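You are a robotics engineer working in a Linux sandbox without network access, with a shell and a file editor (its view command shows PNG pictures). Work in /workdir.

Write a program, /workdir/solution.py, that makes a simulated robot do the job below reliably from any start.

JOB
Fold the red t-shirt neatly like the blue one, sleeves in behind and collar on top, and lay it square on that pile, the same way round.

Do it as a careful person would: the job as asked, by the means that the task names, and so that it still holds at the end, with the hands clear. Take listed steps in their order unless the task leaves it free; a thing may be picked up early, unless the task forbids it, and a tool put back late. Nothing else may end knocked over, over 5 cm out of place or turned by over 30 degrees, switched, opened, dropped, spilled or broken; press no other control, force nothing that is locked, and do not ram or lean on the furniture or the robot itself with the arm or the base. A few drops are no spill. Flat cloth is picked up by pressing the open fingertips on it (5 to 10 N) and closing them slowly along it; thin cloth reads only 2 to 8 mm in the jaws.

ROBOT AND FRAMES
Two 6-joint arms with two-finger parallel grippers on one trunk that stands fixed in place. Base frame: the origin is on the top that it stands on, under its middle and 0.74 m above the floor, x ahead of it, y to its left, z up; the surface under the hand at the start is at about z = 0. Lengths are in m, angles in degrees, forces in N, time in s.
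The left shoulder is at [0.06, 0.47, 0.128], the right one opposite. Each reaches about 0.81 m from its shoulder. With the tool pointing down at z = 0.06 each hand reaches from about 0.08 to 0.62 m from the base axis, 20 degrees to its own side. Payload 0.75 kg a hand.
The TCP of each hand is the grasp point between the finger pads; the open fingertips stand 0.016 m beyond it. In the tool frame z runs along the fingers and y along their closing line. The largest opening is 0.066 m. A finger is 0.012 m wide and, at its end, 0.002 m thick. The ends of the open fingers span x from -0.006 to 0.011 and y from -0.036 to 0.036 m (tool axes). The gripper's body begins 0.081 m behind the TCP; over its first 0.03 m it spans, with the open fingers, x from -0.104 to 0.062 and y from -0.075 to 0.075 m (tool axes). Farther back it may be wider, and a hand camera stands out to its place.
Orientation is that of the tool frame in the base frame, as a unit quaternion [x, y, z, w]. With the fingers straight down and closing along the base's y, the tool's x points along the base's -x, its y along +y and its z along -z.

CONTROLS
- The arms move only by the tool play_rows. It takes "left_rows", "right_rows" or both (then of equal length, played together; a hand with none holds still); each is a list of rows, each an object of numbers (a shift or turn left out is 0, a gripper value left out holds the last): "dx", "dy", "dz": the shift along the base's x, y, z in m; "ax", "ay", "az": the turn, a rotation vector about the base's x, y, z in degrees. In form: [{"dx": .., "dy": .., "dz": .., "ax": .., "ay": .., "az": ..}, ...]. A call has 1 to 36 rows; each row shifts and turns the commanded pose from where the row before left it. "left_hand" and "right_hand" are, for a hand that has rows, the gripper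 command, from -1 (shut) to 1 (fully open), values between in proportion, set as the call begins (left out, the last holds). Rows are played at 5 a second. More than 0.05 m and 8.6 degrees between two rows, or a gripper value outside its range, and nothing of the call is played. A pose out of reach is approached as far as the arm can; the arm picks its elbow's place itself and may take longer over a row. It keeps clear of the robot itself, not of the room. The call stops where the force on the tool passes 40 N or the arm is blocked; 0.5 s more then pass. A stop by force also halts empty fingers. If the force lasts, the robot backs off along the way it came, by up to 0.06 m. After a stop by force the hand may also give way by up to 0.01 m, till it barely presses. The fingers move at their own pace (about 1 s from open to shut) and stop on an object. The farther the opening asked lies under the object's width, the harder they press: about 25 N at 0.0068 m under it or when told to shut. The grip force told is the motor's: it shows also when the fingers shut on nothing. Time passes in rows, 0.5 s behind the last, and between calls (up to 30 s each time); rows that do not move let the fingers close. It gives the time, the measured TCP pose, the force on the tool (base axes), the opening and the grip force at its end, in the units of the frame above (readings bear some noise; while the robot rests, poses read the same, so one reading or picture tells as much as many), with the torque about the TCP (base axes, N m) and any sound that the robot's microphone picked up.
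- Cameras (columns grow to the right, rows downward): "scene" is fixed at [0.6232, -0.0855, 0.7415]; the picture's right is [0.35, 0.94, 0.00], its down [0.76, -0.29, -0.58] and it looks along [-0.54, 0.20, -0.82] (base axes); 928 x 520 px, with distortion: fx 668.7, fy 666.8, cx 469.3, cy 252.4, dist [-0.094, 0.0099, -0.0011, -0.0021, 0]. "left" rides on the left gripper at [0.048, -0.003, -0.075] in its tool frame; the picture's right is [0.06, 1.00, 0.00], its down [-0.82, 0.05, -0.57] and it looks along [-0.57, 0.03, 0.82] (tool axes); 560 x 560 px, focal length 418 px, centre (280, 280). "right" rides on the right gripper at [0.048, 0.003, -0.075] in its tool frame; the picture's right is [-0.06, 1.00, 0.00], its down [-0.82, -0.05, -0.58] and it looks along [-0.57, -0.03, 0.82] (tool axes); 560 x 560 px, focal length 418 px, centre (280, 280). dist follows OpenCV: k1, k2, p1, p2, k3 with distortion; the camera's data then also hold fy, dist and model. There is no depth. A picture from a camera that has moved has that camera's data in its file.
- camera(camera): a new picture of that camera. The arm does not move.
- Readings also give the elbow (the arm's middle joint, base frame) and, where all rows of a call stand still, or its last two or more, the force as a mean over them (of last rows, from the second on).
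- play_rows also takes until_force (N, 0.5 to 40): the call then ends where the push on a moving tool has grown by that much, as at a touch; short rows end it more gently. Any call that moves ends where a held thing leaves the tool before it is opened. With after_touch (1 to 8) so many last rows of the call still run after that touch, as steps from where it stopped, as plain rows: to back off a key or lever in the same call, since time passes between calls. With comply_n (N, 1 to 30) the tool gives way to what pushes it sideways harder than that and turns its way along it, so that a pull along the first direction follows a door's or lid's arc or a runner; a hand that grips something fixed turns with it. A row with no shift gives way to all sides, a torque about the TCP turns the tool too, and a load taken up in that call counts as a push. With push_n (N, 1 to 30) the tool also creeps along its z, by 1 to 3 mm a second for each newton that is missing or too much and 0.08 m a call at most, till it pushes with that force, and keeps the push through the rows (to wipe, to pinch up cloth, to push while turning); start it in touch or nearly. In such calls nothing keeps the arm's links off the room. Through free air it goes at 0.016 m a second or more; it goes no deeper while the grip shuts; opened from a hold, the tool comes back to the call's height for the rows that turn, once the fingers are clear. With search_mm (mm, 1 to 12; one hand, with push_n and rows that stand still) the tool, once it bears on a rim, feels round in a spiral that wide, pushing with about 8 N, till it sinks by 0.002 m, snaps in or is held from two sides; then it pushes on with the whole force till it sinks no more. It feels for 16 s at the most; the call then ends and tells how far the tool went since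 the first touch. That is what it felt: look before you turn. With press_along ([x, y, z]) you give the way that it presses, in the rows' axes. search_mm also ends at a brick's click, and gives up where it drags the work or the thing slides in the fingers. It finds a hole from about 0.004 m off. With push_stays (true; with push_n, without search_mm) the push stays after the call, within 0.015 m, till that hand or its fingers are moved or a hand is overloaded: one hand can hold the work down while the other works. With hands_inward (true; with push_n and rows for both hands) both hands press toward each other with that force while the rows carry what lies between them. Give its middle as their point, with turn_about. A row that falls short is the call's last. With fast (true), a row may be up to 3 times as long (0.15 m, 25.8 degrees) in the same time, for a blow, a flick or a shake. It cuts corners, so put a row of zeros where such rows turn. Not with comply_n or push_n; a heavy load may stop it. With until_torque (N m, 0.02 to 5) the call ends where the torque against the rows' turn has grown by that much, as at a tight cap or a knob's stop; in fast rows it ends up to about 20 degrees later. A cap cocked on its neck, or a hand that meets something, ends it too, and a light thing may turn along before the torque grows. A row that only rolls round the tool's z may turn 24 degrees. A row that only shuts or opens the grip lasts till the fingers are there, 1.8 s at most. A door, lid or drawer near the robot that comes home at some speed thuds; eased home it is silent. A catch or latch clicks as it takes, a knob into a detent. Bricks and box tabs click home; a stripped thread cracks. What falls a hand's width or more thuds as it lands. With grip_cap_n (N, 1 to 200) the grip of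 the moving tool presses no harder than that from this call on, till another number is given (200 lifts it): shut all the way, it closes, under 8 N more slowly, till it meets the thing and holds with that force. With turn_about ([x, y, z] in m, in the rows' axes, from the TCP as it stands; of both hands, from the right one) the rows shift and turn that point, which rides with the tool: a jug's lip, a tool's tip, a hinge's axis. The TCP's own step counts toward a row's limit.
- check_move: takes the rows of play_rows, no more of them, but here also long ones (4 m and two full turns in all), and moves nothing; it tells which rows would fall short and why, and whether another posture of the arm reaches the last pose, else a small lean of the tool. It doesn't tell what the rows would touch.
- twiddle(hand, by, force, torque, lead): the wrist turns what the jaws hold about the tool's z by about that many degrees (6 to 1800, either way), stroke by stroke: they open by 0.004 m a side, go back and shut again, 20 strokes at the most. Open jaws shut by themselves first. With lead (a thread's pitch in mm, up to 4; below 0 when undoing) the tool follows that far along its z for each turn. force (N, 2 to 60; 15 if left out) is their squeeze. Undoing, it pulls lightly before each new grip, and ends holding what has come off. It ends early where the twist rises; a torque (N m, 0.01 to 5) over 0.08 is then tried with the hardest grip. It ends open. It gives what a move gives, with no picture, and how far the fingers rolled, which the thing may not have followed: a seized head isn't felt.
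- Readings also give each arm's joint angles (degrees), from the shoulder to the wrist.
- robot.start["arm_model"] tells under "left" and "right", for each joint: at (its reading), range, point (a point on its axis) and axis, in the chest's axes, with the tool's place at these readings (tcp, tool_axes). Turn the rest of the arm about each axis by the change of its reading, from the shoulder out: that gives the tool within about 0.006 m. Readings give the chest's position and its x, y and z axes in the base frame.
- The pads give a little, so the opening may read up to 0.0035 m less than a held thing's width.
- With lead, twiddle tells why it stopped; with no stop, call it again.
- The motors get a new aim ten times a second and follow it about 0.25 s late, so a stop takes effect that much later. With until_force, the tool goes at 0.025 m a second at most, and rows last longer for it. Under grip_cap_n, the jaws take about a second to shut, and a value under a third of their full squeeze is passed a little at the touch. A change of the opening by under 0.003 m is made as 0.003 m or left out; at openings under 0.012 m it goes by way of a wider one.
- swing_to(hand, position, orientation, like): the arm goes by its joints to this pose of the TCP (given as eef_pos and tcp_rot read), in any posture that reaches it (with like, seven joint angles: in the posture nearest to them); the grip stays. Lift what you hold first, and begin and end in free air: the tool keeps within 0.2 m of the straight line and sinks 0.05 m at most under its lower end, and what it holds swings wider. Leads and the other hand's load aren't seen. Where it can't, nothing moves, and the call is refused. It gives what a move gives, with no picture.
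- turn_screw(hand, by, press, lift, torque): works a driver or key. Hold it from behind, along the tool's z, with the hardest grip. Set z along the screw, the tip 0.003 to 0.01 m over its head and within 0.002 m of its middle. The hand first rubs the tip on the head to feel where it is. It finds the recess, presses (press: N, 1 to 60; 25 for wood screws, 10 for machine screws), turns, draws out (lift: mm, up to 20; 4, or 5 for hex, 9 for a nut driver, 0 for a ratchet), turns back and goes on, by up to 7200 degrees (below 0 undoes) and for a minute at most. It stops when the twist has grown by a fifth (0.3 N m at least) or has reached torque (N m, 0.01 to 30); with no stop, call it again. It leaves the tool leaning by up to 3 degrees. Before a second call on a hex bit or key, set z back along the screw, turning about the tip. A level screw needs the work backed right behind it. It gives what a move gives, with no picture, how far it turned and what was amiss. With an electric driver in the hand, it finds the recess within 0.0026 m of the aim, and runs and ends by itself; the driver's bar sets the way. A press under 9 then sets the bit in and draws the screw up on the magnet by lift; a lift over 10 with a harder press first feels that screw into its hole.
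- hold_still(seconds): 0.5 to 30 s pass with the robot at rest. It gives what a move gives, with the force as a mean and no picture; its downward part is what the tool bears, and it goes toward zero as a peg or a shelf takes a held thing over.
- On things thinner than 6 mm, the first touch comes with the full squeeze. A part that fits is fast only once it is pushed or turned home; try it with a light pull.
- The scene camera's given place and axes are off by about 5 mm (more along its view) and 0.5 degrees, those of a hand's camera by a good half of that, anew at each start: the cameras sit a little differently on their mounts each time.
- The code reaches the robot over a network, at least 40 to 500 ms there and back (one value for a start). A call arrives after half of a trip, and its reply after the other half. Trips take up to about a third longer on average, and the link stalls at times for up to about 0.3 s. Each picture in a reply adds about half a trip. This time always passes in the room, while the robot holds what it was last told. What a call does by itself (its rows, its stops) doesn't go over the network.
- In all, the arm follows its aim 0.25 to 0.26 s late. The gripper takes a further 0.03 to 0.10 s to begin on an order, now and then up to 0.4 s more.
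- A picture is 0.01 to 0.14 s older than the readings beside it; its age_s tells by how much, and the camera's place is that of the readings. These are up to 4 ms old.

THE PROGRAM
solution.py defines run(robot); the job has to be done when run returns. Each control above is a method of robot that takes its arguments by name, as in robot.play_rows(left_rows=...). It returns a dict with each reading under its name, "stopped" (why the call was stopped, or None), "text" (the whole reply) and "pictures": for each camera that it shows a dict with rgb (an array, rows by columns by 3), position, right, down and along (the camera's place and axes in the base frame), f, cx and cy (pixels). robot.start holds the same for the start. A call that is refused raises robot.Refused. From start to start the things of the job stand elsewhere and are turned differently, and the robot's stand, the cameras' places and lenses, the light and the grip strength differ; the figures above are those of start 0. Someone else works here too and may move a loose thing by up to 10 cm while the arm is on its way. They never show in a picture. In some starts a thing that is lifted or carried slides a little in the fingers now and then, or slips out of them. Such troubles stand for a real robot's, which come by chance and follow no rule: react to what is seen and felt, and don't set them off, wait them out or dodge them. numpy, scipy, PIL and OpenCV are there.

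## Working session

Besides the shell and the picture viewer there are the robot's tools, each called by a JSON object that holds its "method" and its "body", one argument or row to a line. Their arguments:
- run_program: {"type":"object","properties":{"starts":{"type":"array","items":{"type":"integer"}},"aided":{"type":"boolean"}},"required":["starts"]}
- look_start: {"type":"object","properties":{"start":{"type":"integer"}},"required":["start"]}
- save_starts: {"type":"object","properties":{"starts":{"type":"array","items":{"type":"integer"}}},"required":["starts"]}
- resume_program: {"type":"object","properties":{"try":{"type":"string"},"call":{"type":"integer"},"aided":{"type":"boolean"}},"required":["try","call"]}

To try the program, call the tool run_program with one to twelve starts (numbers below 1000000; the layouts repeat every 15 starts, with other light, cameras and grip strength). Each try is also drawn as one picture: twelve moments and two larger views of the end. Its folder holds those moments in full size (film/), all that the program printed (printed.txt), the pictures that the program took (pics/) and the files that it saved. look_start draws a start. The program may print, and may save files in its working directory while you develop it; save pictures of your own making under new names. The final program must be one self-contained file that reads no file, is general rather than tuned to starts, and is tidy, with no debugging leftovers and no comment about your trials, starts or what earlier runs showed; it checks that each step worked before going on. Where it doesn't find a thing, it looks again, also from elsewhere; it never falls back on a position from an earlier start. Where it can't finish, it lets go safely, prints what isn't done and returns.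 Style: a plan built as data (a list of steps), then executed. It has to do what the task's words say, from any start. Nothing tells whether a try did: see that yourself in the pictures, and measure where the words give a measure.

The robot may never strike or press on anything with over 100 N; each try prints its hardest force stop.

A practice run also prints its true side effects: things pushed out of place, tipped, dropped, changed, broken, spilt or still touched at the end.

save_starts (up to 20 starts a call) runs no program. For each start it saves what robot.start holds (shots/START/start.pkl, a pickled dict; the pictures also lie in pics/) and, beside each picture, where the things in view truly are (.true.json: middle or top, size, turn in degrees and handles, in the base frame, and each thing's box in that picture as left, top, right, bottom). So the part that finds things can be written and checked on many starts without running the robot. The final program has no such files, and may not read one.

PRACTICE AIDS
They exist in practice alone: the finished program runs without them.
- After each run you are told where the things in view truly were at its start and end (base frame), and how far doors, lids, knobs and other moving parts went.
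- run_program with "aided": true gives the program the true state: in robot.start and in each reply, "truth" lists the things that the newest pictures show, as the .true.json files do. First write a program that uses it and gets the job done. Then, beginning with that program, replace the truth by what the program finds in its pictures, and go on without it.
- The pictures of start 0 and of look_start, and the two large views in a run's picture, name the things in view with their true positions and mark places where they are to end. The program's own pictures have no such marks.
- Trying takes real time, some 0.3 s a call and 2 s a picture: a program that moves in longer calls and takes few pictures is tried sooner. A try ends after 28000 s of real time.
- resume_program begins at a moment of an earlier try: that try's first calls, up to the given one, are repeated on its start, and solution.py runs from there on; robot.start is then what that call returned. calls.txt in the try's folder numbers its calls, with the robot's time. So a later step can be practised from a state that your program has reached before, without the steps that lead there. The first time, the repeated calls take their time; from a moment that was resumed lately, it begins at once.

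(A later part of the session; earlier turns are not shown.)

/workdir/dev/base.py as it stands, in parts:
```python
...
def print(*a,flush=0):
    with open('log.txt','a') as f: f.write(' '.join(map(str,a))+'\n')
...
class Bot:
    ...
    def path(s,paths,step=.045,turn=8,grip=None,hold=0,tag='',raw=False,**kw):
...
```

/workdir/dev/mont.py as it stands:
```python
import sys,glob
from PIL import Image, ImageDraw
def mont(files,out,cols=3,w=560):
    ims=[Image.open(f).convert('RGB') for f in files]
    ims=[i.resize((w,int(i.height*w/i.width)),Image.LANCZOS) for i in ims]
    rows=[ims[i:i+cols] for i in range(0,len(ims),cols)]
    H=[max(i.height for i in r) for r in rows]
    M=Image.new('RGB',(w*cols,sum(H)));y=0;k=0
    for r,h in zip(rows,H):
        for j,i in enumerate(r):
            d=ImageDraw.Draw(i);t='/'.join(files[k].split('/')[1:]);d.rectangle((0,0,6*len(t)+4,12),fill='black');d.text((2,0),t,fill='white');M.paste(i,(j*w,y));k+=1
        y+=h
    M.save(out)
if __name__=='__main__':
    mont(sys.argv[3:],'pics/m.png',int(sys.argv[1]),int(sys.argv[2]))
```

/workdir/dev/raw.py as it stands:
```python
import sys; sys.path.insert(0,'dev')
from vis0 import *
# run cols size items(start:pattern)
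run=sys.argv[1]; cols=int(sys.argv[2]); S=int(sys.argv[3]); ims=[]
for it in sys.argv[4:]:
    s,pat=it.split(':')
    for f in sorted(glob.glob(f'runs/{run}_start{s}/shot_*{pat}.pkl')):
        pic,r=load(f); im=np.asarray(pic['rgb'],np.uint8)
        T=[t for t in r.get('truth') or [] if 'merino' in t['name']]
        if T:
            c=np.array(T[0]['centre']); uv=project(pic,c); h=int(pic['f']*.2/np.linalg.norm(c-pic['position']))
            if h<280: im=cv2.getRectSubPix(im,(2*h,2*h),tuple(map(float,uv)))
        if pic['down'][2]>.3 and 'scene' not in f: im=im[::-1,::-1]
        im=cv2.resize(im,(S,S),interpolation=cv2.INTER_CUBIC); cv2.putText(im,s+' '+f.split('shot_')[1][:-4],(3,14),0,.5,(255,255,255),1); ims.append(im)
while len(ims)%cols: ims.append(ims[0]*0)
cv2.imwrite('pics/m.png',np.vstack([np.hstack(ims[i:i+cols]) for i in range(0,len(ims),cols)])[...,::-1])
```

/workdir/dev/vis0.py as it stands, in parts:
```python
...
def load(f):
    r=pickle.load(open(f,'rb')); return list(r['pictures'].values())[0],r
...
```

View /workdir/pics/m.png

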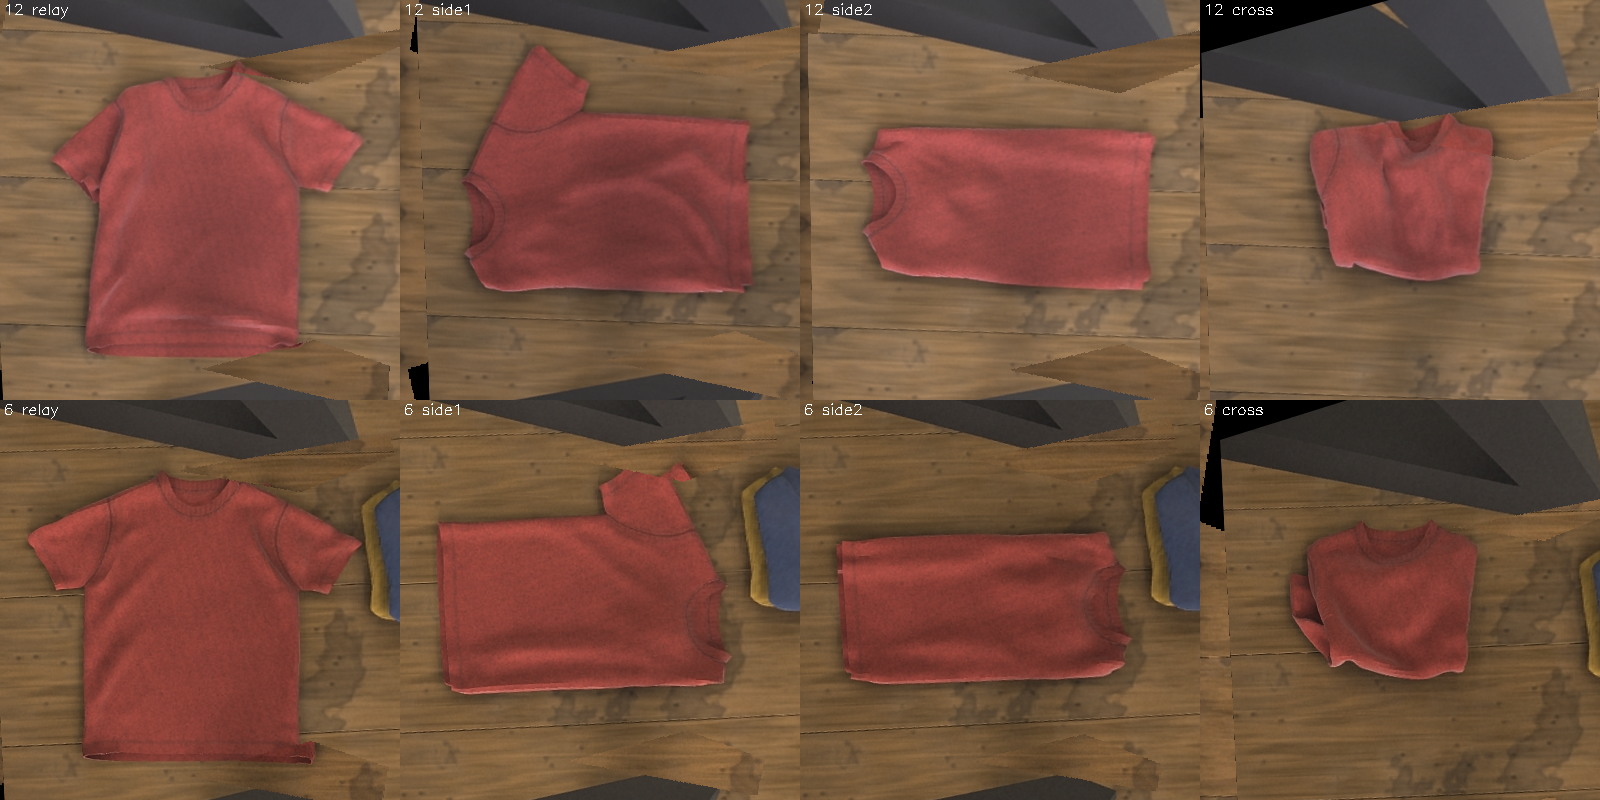

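View /workdir/start0/pics/000_scene.png

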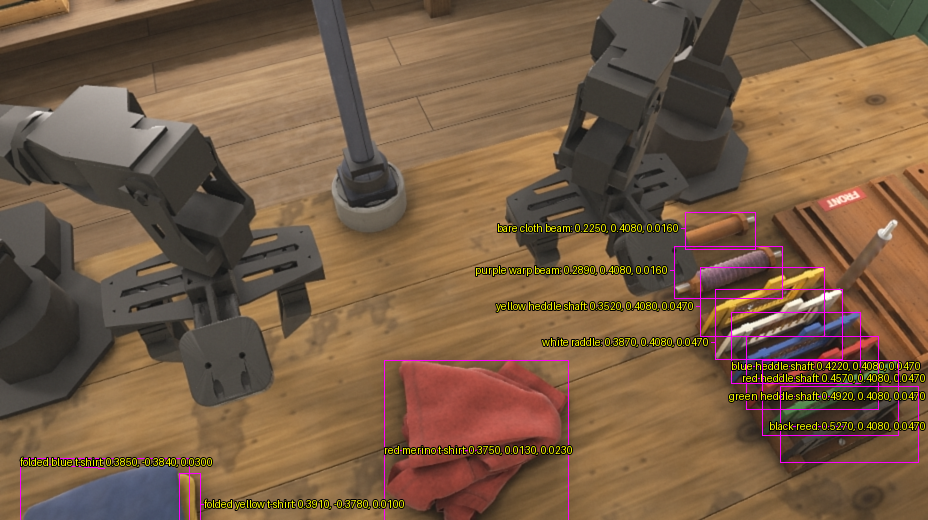

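```bash
cd /workdir && python3 dev/raw.py 005 4 400 6:hang3 12:hang3 6:carry 6:end 13:hang3 13:hang4 13:right_end 14:hang4 14:right_end && cut -c1-210 runs/005_start6/log.txt | tail -42
```

```text
[463s t=107.8] grip l [0.383 0.196 0.028] err [-0.  0. -1.] [ 0. -0.  0.] F [-0.3, 0.0, 0.9] w 0.0203  
[463s t=107.8] grip r [ 0.381 -0.128  0.029] err [-1. -0. -2.] [ 0. -0. -0.] F [-0.5, -0.4, 1.6] w 0.0203  
[468s t=109.0] off l [0.42  0.195 0.092] err [ -4.  -1. -16.] [ 0. -2.  1.] F [0.1, 0.3, -1.9] w 0.0203  
[468s t=109.0] off r [ 0.419 -0.128  0.094] err [ -2.   1. -15.] [ 0. -1. -1.] F [-1.8, -1.3, -2.9] w 0.0203  
[472s t=112.8] view l [0.277 0.154 0.487] err [13. -3.  7.] [-1. -3.  3.] F [0.2, 1.3, -1.5] w 0.0659  
[472s t=112.8] view r [ 0.257 -0.111  0.484] err [14.  3.  4.] [ 1. -3. -4.] F [0.0, -0.4, -2.0] w 0.0659  
[473s] shot 11 left side2 {'top_z': 0.025, 'own_corners': [[0.374, 0.226, 0.002], [0.252, 0.213, 0.002], [0.308, -0.07, 0.001], [0.348, -0.066, 0.008]], 'lies_open': 0.61, 'neck': [0.303, -0.151, 0.002]}
[474s] shot 12 right side2 {'top_z': 0.025, 'own_corners': [[0.374, 0.226, 0.002], [0.252, 0.213, 0.002], [0.308, -0.07, 0.001], [0.348, -0.066, 0.008]], 'lies_open': 0.61, 'neck': [0.303, -0.151, 0.002]}
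[478s t=118.2] hover l [0.36  0.045 0.069] err [-7.  6.  9.] [-0. -2. -0.] F [0.1, -0.4, 1.2] w 0.0499  
[478s t=118.2] hover r [0.23  0.034 0.071] err [-5. -5. 11.] [ 1. -2. -0.] F [0.5, 0.8, 2.0] w 0.0499  
[481s t=119.3] down l [0.366 0.04  0.026] err [-1.  1. -1.] [-0.  0.  0.] F [0.6, 0.3, 1.9] w 0.0499  
[481s t=119.3] down r [0.236 0.037 0.027] err [ 1. -2.  1.] [0. 0. 0.] F [-1.1, -3.7, 5.9] w 0.0499  
[490s t=120.5] press l [0.367 0.039 0.019] err [ 1. -1. -7.] [ 0.  0. -0.] F [0.9, -1.1, 4.3] w 0.0499  
[490s t=120.5] press r [0.236 0.037 0.027] err [ 0.  0. -0.] [ 0.  0. -0.] F [-1.8, -4.4, 8.7] w 0.0499  
[509s t=122.6] grip l [0.366 0.038 0.018] err [-1. -1. -1.] [0. 0. 0.] F [0.3, 0.7, 5.4] w 0.0043  
[509s t=122.6] grip r [0.236 0.04  0.027] err [ 1.  3. -0.] [0. 0. 1.] F [0.1, 1.2, 6.4] w 0.0051  
[551s t=128.4] lift l [0.496 0.119 0.232] err [-4. -3. -8.] [-1. -1.  2.] F [-6.5, 4.6, -3.1] w 0.0039  
[551s t=128.4] lift r [ 0.496 -0.011  0.225] err [ -4.  -1. -15.] [-1. -1. -2.] F [-8.2, -6.7, -4.0] w 0.0051  
[554s] shot 13 scene hang3 {'top_z': 0.239, 'own_corners': [[0.474, 0.178, 0.057], [0.503, 0.018, 0.06], [0.485, 0.054, 0.081], [0.47, 0.106, 0.107]], 'lies_open': 0.11, 'neck': [0.486, 0.06, 0.042]}
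[578s t=131.0] lay l [0.347 0.127 0.073] err [57.  5. 45.] [  0. -10.   0.] F [3.6, -3.8, -1.0] w 0.0039  ['left hand out of reach, approached as far as the arm can: row 9 (row 9: joint 6 at its end (1 is at th
[578s t=131.0] lay r [ 0.342 -0.012  0.07 ] err [52. -2. 42.] [  1. -10.  -0.] F [3.0, 4.8, -0.2] w 0.0051  ['left hand out of reach, approached as far as the arm can: row 9 (row 9: joint 6 at its end (1 is at 
[586s t=132.4] grip l [0.346 0.127 0.072] err [-1.  0. -0.] [-0. -0. -0.] F [1.9, -2.3, -1.4] w 0.025  
[586s t=132.4] grip r [ 0.342 -0.012  0.07 ] err [0. 0. 0.] [ 0.  0. -0.] F [0.3, 0.6, 0.8] w 0.025  
[592s t=133.2] off l [0.329 0.127 0.084] err [ 23.   0. -68.] [-0. -0. -0.] F [2.7, -4.0, -1.2] w 0.025  ['left hand out of reach, approached as far as the arm can: row 1 (row 1: joint 6 at its end (1 is at the
[592s t=133.2] off r [ 0.312 -0.011  0.084] err [ 10.   1. -66.] [ 1. -0.  0.] F [2.8, 5.8, -1.6] w 0.025  ['left hand out of reach, approached as far as the arm can: row 1 (row 1: joint 6 at its end (1 is at t
[596s t=136.8] view l [0.265 0.153 0.483] err [ 1. -4.  3.] [ 0.  0. -0.] F [-3.5, 1.1, -4.3] w 0.0655  
[596s t=136.8] view r [ 0.246 -0.107  0.481] err [3. 7. 1.] [-0. -2. -4.] F [-1.2, -0.1, -3.9] w 0.0659  
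[598s] shot 14 left cross {'top_z': 0.06, 'own_corners': [[0.451, 0.203, 0.002], [0.47, 0.003, 0.007], [0.452, 0.054, 0.006], [0.427, 0.106, 0.013]], 'lies_open': 0.37, 'neck': [0.511, 0.058, 0.002]}
[598s] shot 15 right cross {'top_z': 0.06, 'own_corners': [[0.451, 0.203, 0.002], [0.47, 0.003, 0.007], [0.452, 0.054, 0.006], [0.427, 0.106, 0.013]], 'lies_open': 0.37, 'neck': [0.511, 0.058, 0.002]}
[602s t=141.5] hover r [ 0.399 -0.03   0.071] err [-3. -8. 11.] [-0. -2.  1.] F [0.9, 0.8, 1.4] w 0.0659  
[605s t=142.7] down r [ 0.401 -0.024  0.026] err [-1. -1. -0.] [ 0. -0.  0.] F [1.2, 0.6, 3.2] w 0.0659  
[613s t=143.9] press r [ 0.402 -0.022  0.023] err [ 1.  2. -3.] [-0.  1.  0.] F [1.9, 0.6, 7.0] w 0.0655  
[650s t=149.4] grip r [ 0.399 -0.018  0.024] err [-3.  4.  1.] [0. 0. 1.] F [3.1, 4.0, 9.0] w 0.0074  
[668s t=152.2] carry r [ 0.383 -0.264  0.09 ] err [-2. -0. -8.] [-0. -1. -1.] F [4.0, 3.9, 0.0] w 0.0066  
[670s] shot 16 scene carry {'top_z': 0.109, 'own_corners': [[0.387, -0.039, 0.002], [0.445, -0.233, 0.057], [0.42, -0.192, 0.042], [0.386, -0.143, 0.015]], 'lies_open': 0.32, 'neck': [0.47, -0.185, 0.031]}
[672s] shot 17 left carry {'top_z': 0.109, 'own_corners': [[0.387, -0.039, 0.002], [0.445, -0.233, 0.057], [0.42, -0.192, 0.042], [0.386, -0.143, 0.015]], 'lies_open': 0.32, 'neck': [0.47, -0.185, 0.031]}
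[685s t=154.0] carry r [ 0.384 -0.361  0.072] err [-1.  2.  3.] [0. 0. 0.] F [4.7, 3.0, 0.8] w 0.0066  
[696s t=155.6] grip r [ 0.384 -0.361  0.071] err [ 0. -0. -0.] [0. 0. 0.] F [0.5, 0.0, -0.2] w 0.0398  
[704s t=157.0] off r [ 0.383 -0.403  0.165] err [-1. -2. -7.] [-0. -1. -0.] F [-0.5, 0.8, -2.1] w 0.0398  
[707s t=159.9] view r [ 0.29  -0.346  0.484] err [ 9. -2.  4.] [-1. -0. -3.] F [-0.6, 1.5, -2.2] w 0.0659  
[708s] shot 18 right end {'top_z': 0.078, 'own_corners': [[0.384, -0.129, 0.002], [0.446, -0.33, 0.06], [0.423, -0.285, 0.047], [0.387, -0.223, 0.053]], 'lies_open': 0.37, 'neck': [0.473, -0.278, 0.042]}
[710s] shot 19 scene end {'top_z': 0.078, 'own_corners': [[0.384, -0.129, 0.002], [0.446, -0.33, 0.06], [0.423, -0.285, 0.047], [0.387, -0.223, 0.053]], 'lies_open': 0.37, 'neck': [0.473, -0.278, 0.042]}
```

View /workdir/pics/m.png

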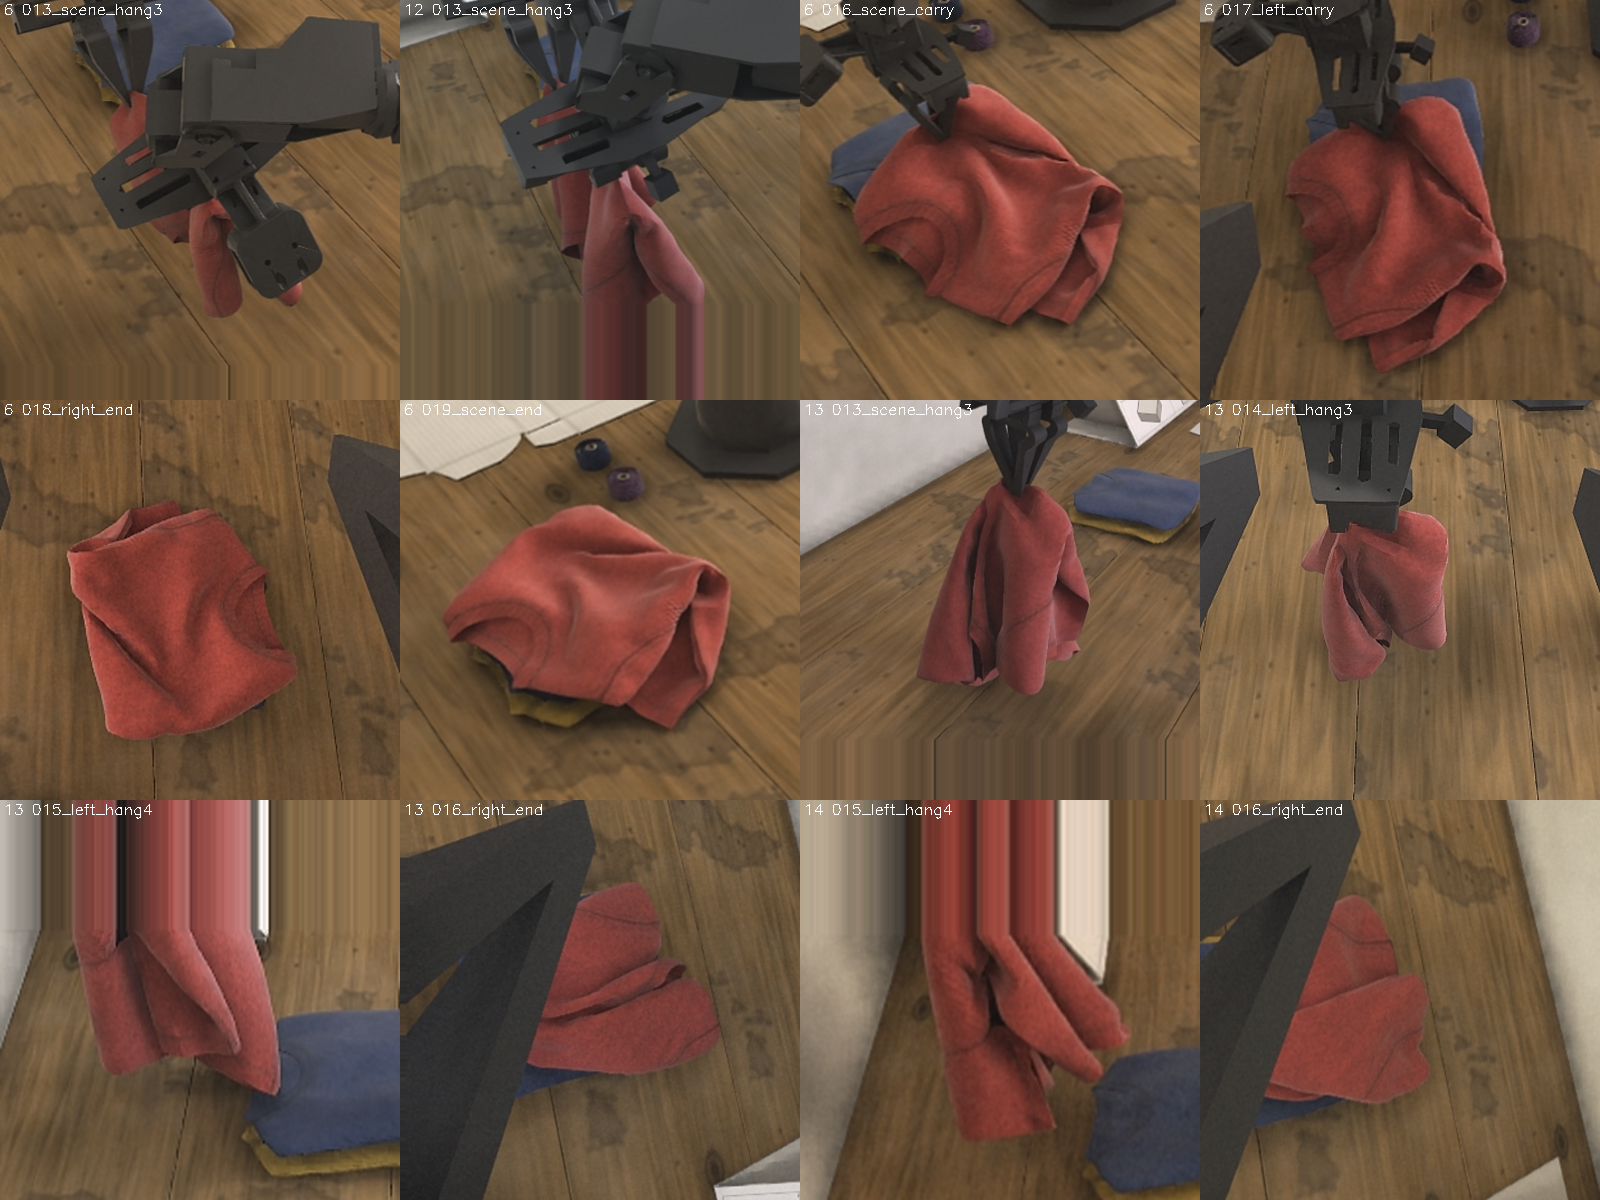

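```bash
cd /workdir && python3 -c "
import pickle,numpy as np
s=pickle.load(open('shots/0/start.pkl','rb'))
print(s.keys())
for h in ('left','right'):
    print(h, s['arm_model'][h])
"; grep -n "" runs/005_start12/calls.txt | cut -c1-110 | sed -n 1,70p; grep "side2" runs/005_start12/log.txt
```

```text
dict_keys(['stopped', 'text', 't', 'left_eef_pos', 'left_tcp_rot', 'left_force', 'left_wrist_torque', 'left_width', 'left_grasp_force', 'left_joint angles', 'left_elbow', 'right_eef_pos', 'right_tcp_rot', 'right_force', 'right_wrist_torque', 'right_width', 'right_grasp_force', 'right_joint angles', 'right_elbow', 'chest position', 'chest axes', 'pictures', 'arm_model'])
left {'at': [51.18, 12.67, 0.0, 73.99, 0.03, 94.65, 50.84], 'range': [[-175.0, 175.0], [-104.0, 70.0], [0.0, 0.0], [2.0, 178.0], [-175.0, 175.0], [-105.0, 126.0], [-175.0, 175.0]], 'point': [[0.06, 0.47, -0.048], [0.06, 0.47, 0.0], [0.06, 0.47, 0.0], [0.1377, 0.3735, 0.2797], [0.2628, 0.2179, 0.2913], [0.3254, 0.1402, 0.2972], [0.3239, 0.142, 0.1925]], 'axis': [[0.0, 0.0, -1.0], [0.7791, 0.6269, 0.0], [0.0, 0.0, 0.0], [0.7791, 0.6269, 0.0], [-0.6259, 0.7777, -0.0583], [0.7791, 0.6269, -0.0005], [0.0147, -0.0174, 0.9997]], 'slides': [False, False, False, False, False, False, False], 'tcp': [0.3226, 0.1436, 0.0975], 'tool_axes': [[-0.9999, 0.0051, 0.014], [0.0053, 0.9998, 0.0174], [-0.0139, 0.0174, -0.9998]]}
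right {'at': [50.32, 7.76, 0.0, 74.68, 0.17, 98.67, 49.9], 'range': [[-175.0, 175.0], [-104.0, 70.0], [0.0, 0.0], [2.0, 178.0], [-175.0, 175.0], [-105.0, 126.0], [-175.0, 175.0]], 'point': [[0.06, -0.47, -0.048], [0.06, -0.47, 0.0], [0.06, -0.47, 0.0], [0.1235, -0.3934, 0.2893], [0.2501, -0.2408, 0.3156], [0.3134, -0.1646, 0.3288], [0.3119, -0.1659, 0.224]], 'axis': [[0.0, 0.0, 1.0], [-0.7696, 0.6385, 0.0], [0.0, 0.0, 0.0], [-0.7696, 0.6385, 0.0], [0.633, 0.7629, 0.1317], [-0.7698, 0.6382, 0.003], [-0.0145, -0.0129, -0.9998]], 'slides': [False, False, False, False, False, False, False], 'tcp': [0.3106, -0.1671, 0.129], 'tool_axes': [[-0.9999, -0.0068, 0.0138], [-0.007, 0.9999, -0.0128], [-0.0137, -0.0129, -0.9998]]}
1:1 2.8 s play_rows
2:2 3.0 s camera
3:3 3.2 s camera
4:4 11.1 s play_rows
5:5 12.4 s play_rows
6:6 13.7 s play_rows
7:7 19.3 s play_rows
8:8 22.8 s play_rows
9:9 25.8 s play_rows
10:10 27.1 s play_rows
11:11 28.3 s play_rows
12:12 32.0 s play_rows
13:13 32.1 s camera
14:14 32.3 s camera
15:15 39.7 s play_rows
16:16 41.0 s play_rows
17:17 42.3 s play_rows
18:18 44.1 s play_rows
19:19 48.2 s play_rows
20:20 52.1 s play_rows
21:21 53.1 s play_rows
22:22 54.4 s play_rows
23:23 58.2 s play_rows
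24:24 58.3 s camera
25:25 58.6 s camera
26:26 63.9 s play_rows
27:27 65.0 s play_rows
28:28 66.2 s play_rows
29:29 68.0 s play_rows
30:30 74.9 s play_rows
31:31 75.1 s camera
32:32 79.0 s play_rows
33:33 80.0 s play_rows
34:34 80.9 s play_rows
35:35 84.9 s play_rows
36:36 85.1 s camera
37:37 85.4 s camera
38:38 92.9 s play_rows
39:39 94.2 s play_rows
40:40 95.4 s play_rows
41:41 101.1 s play_rows
42:42 103.5 s play_rows
43:43 103.7 s camera
44:44 106.4 s play_rows
45:45 108.8 s play_rows
46:46 110.2 s play_rows
47:47 114.2 s play_rows
48:48 114.3 s camera
49:49 114.5 s camera
50:50 119.9 s play_rows
51:51 121.2 s play_rows
52:52 122.4 s play_rows
53:53 128.1 s play_rows
54:54 133.7 s play_rows
55:55 133.9 s camera
56:56 136.4 s play_rows
57:57 138.6 s play_rows
58:58 139.4 s play_rows
59:59 143.3 s play_rows
60:60 143.5 s camera
61:61 143.7 s camera
62:62 147.5 s play_rows
63:63 148.4 s play_rows
64:64 149.6 s play_rows
65:65 150.8 s play_rows
66:66 151.0 s camera
67:67 151.2 s camera
68:68 154.3 s play_rows
69:69 154.4 s camera
70:70 157.8 s play_rows
[510s] shot 11 left side2 {'top_z': 0.029, 'own_corners': [[0.244, -0.178, 0.002], [0.401, -0.181, 0.002], [0.328, 0.115, 0.001], [0.302, 0.096, 0.009]], 'lies_open': 0.64, 'neck': [0.327, 0.187, 0.002]}
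[511s] shot 12 right side2 {'top_z': 0.029, 'own_corners': [[0.244, -0.178, 0.002], [0.401, -0.181, 0.002], [0.328, 0.115, 0.001], [0.302, 0.096, 0.009]], 'lies_open': 0.64, 'neck': [0.327, 0.187, 0.002]}
```

```bash
cd /workdir && cat > dev/col.py <<'E'
import sys; sys.path.insert(0,'dev')
from vis0 import *
rows=[]
for s in range(15):
    S=pickle.load(open(f'shots/{s}/start.pkl','rb')); line=f'{s:2d}'
    for c,p in S['pictures'].items():
        L=np.log(cv2.GaussianBlur(np.asarray(p['rgb'],np.float32),(0,0),1)+4); a=L[...,0]-L[...,1]; b=L[...,1]-L[...,2]
        red=(a-b>.4)&(a>.5); wood=(a>.12)&(a<.6)&(b>.15)&~red; blue=(b<-.2)&(a<0)
        f=lambda m:'%5.2f,%5.2f'%(np.median(a[m]),np.median(b[m])) if m.sum()>1500 else ' '*11
        line+=f' |{c[0]} w{f(wood)} r{f(red)} b{f(blue)}'
    print(line)
E
python3 dev/col.py; python3 dev/mont.py 4 400 shots/{0,1,2,3,4,5,6,7,8,9,10,11,12,13,14}/pics/000_scene.png
```

```text
 0 |s w 0.25, 0.39 r 0.72, 0.14 b-0.09,-0.23 |r w 0.29, 0.35 r 0.78, 0.06 b-0.05,-0.30 |l w 0.23, 0.39 r 0.71, 0.11 b           
 1 |s w 0.24, 0.38 r 0.73, 0.14 b-0.09,-0.22 |r w 0.28, 0.43 r            b-0.07,-0.21 |l w 0.26, 0.37 r 0.79, 0.11 b-0.26,-0.41
 2 |s w 0.29, 0.44 r 0.74, 0.15 b            |r w 0.21, 0.37 r 0.68, 0.08 b-0.13,-0.24 |l w 0.31, 0.34 r            b-0.13,-0.36
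 3 |s w 0.25, 0.44 r 0.69, 0.15 b            |r w 0.28, 0.47 r 0.76, 0.18 b            |l w 0.25, 0.46 r 0.69, 0.15 b           
 4 |s w 0.30, 0.40 r 0.76, 0.11 b-0.04,-0.25 |r w 0.21, 0.32 r 0.67, 0.02 b-0.12,-0.31 |l w 0.19, 0.35 r 0.65, 0.04 b           
 5 |s w 0.27, 0.40 r 0.75, 0.13 b            |r w 0.28, 0.43 r 0.77, 0.17 b-0.06,-0.21 |l w 0.37, 0.39 r            b           
 6 |s w 0.25, 0.39 r 0.69, 0.14 b            |r w 0.28, 0.43 r 0.76, 0.15 b-0.05,-0.21 |l w 0.26, 0.40 r 0.73, 0.13 b-0.16,-0.37
 7 |s w 0.23, 0.33 r 0.65, 0.11 b            |r w 0.23, 0.38 r 0.70, 0.11 b-0.10,-0.23 |l w 0.29, 0.35 r 0.74, 0.12 b           
 8 |s w 0.25, 0.41 r 0.72, 0.13 b-0.10,-0.21 |r w 0.33, 0.46 r 0.81, 0.19 b            |l w 0.33, 0.40 r 0.81, 0.15 b-0.15,-0.36
 9 |s w 0.23, 0.32 r 0.67, 0.14 b            |r w 0.21, 0.39 r            b-0.12,-0.21 |l w 0.31, 0.34 r 0.73, 0.10 b           
10 |s w 0.27, 0.42 r 0.74, 0.17 b            |r w 0.30, 0.48 r 0.81, 0.22 b            |l w 0.26, 0.45 r 0.73, 0.17 b           
11 |s w 0.23, 0.37 r 0.68, 0.09 b-0.08,-0.22 |r w 0.22, 0.38 r 0.64, 0.09 b-0.11,-0.23 |l w 0.25, 0.40 r 0.72, 0.12 b-0.16,-0.38
12 |s w 0.17, 0.30 r 0.60, 0.04 b-0.12,-0.25 |r w 0.25, 0.35 r 0.71, 0.07 b-0.08,-0.28 |l w 0.22, 0.32 r 0.69, 0.03 b           
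13 |s w 0.22, 0.31 r 0.62, 0.03 b-0.05,-0.23 |r w 0.21, 0.35 r 0.68, 0.06 b-0.11,-0.27 |l w 0.21, 0.35 r 0.63, 0.07 b           
14 |s w 0.31, 0.38 r 0.82, 0.19 b            |r w 0.24, 0.40 r 0.67, 0.14 b-0.10,-0.21 |l w 0.30, 0.44 r 0.79, 0.18 b-0.23,-0.40
```

View /workdir/pics/m.png

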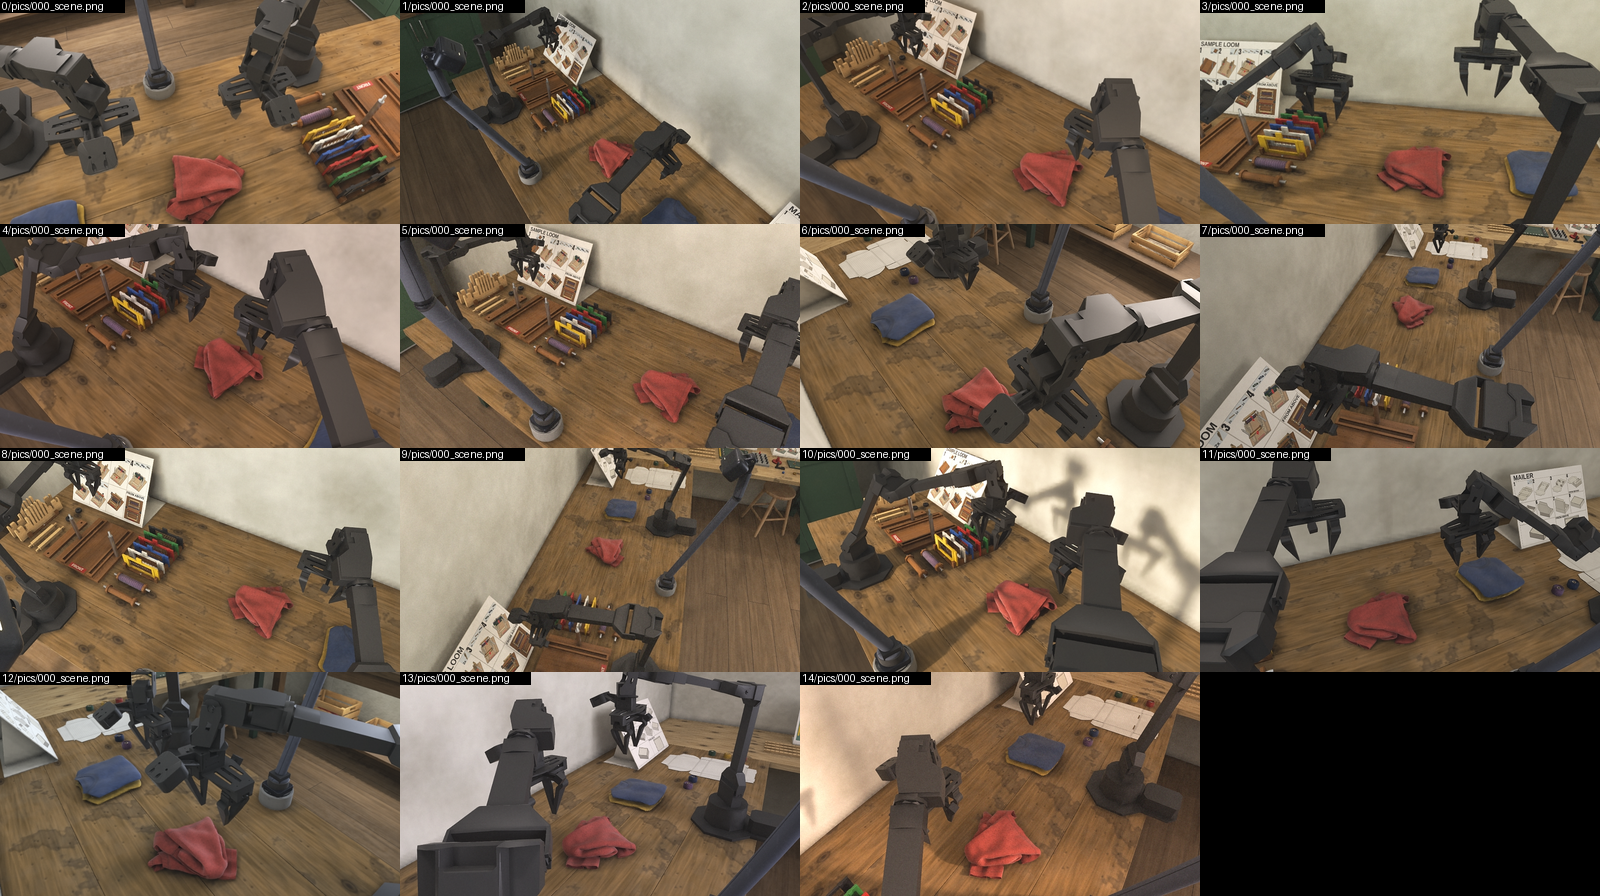

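```bash
cd /workdir && python3 - <<'E'
import sys; sys.path.insert(0,'dev')
from vis0 import *
a=load('runs/005_start6/shot_017_left_carry.pkl')[0]['rgb']; b=load('runs/005_start6/shot_016_scene_carry.pkl')[0]['rgb']; c=load('runs/005_start6/shot_013_scene_hang3.pkl')[0]['rgb']; d=load('runs/005_start6/shot_012_right_side2.pkl')[0]['rgb']
f=lambda i:cv2.copyMakeBorder(np.asarray(i,np.uint8),0,560-i.shape[0],0,0,0)
cv2.imwrite('pics/m.png',np.vstack([np.hstack([f(a),f(b)]),np.hstack([f(d),f(c)])])[...,::-1])
p=load('runs/005_start6/shot_012_right_side2.pkl')
print({k:v for k,v in p[0].items() if k!='rgb'}); print(p[1].keys())
E
```

```text
{'position': array([ 0.2525, -0.1522,  0.5636]), 'right': array([0.9979, 0.0061, 0.0652]), 'down': array([ 0.0334, -0.9036, -0.4272]), 'along': array([ 0.0562,  0.4284, -0.9018]), 'f': 418.4, 'cx': 280.0, 'cy': 280.0, 'age_s': 0.038}
dict_keys(['stopped', 'text', 'taken', 'truth', 'pictures', 'last'])
```

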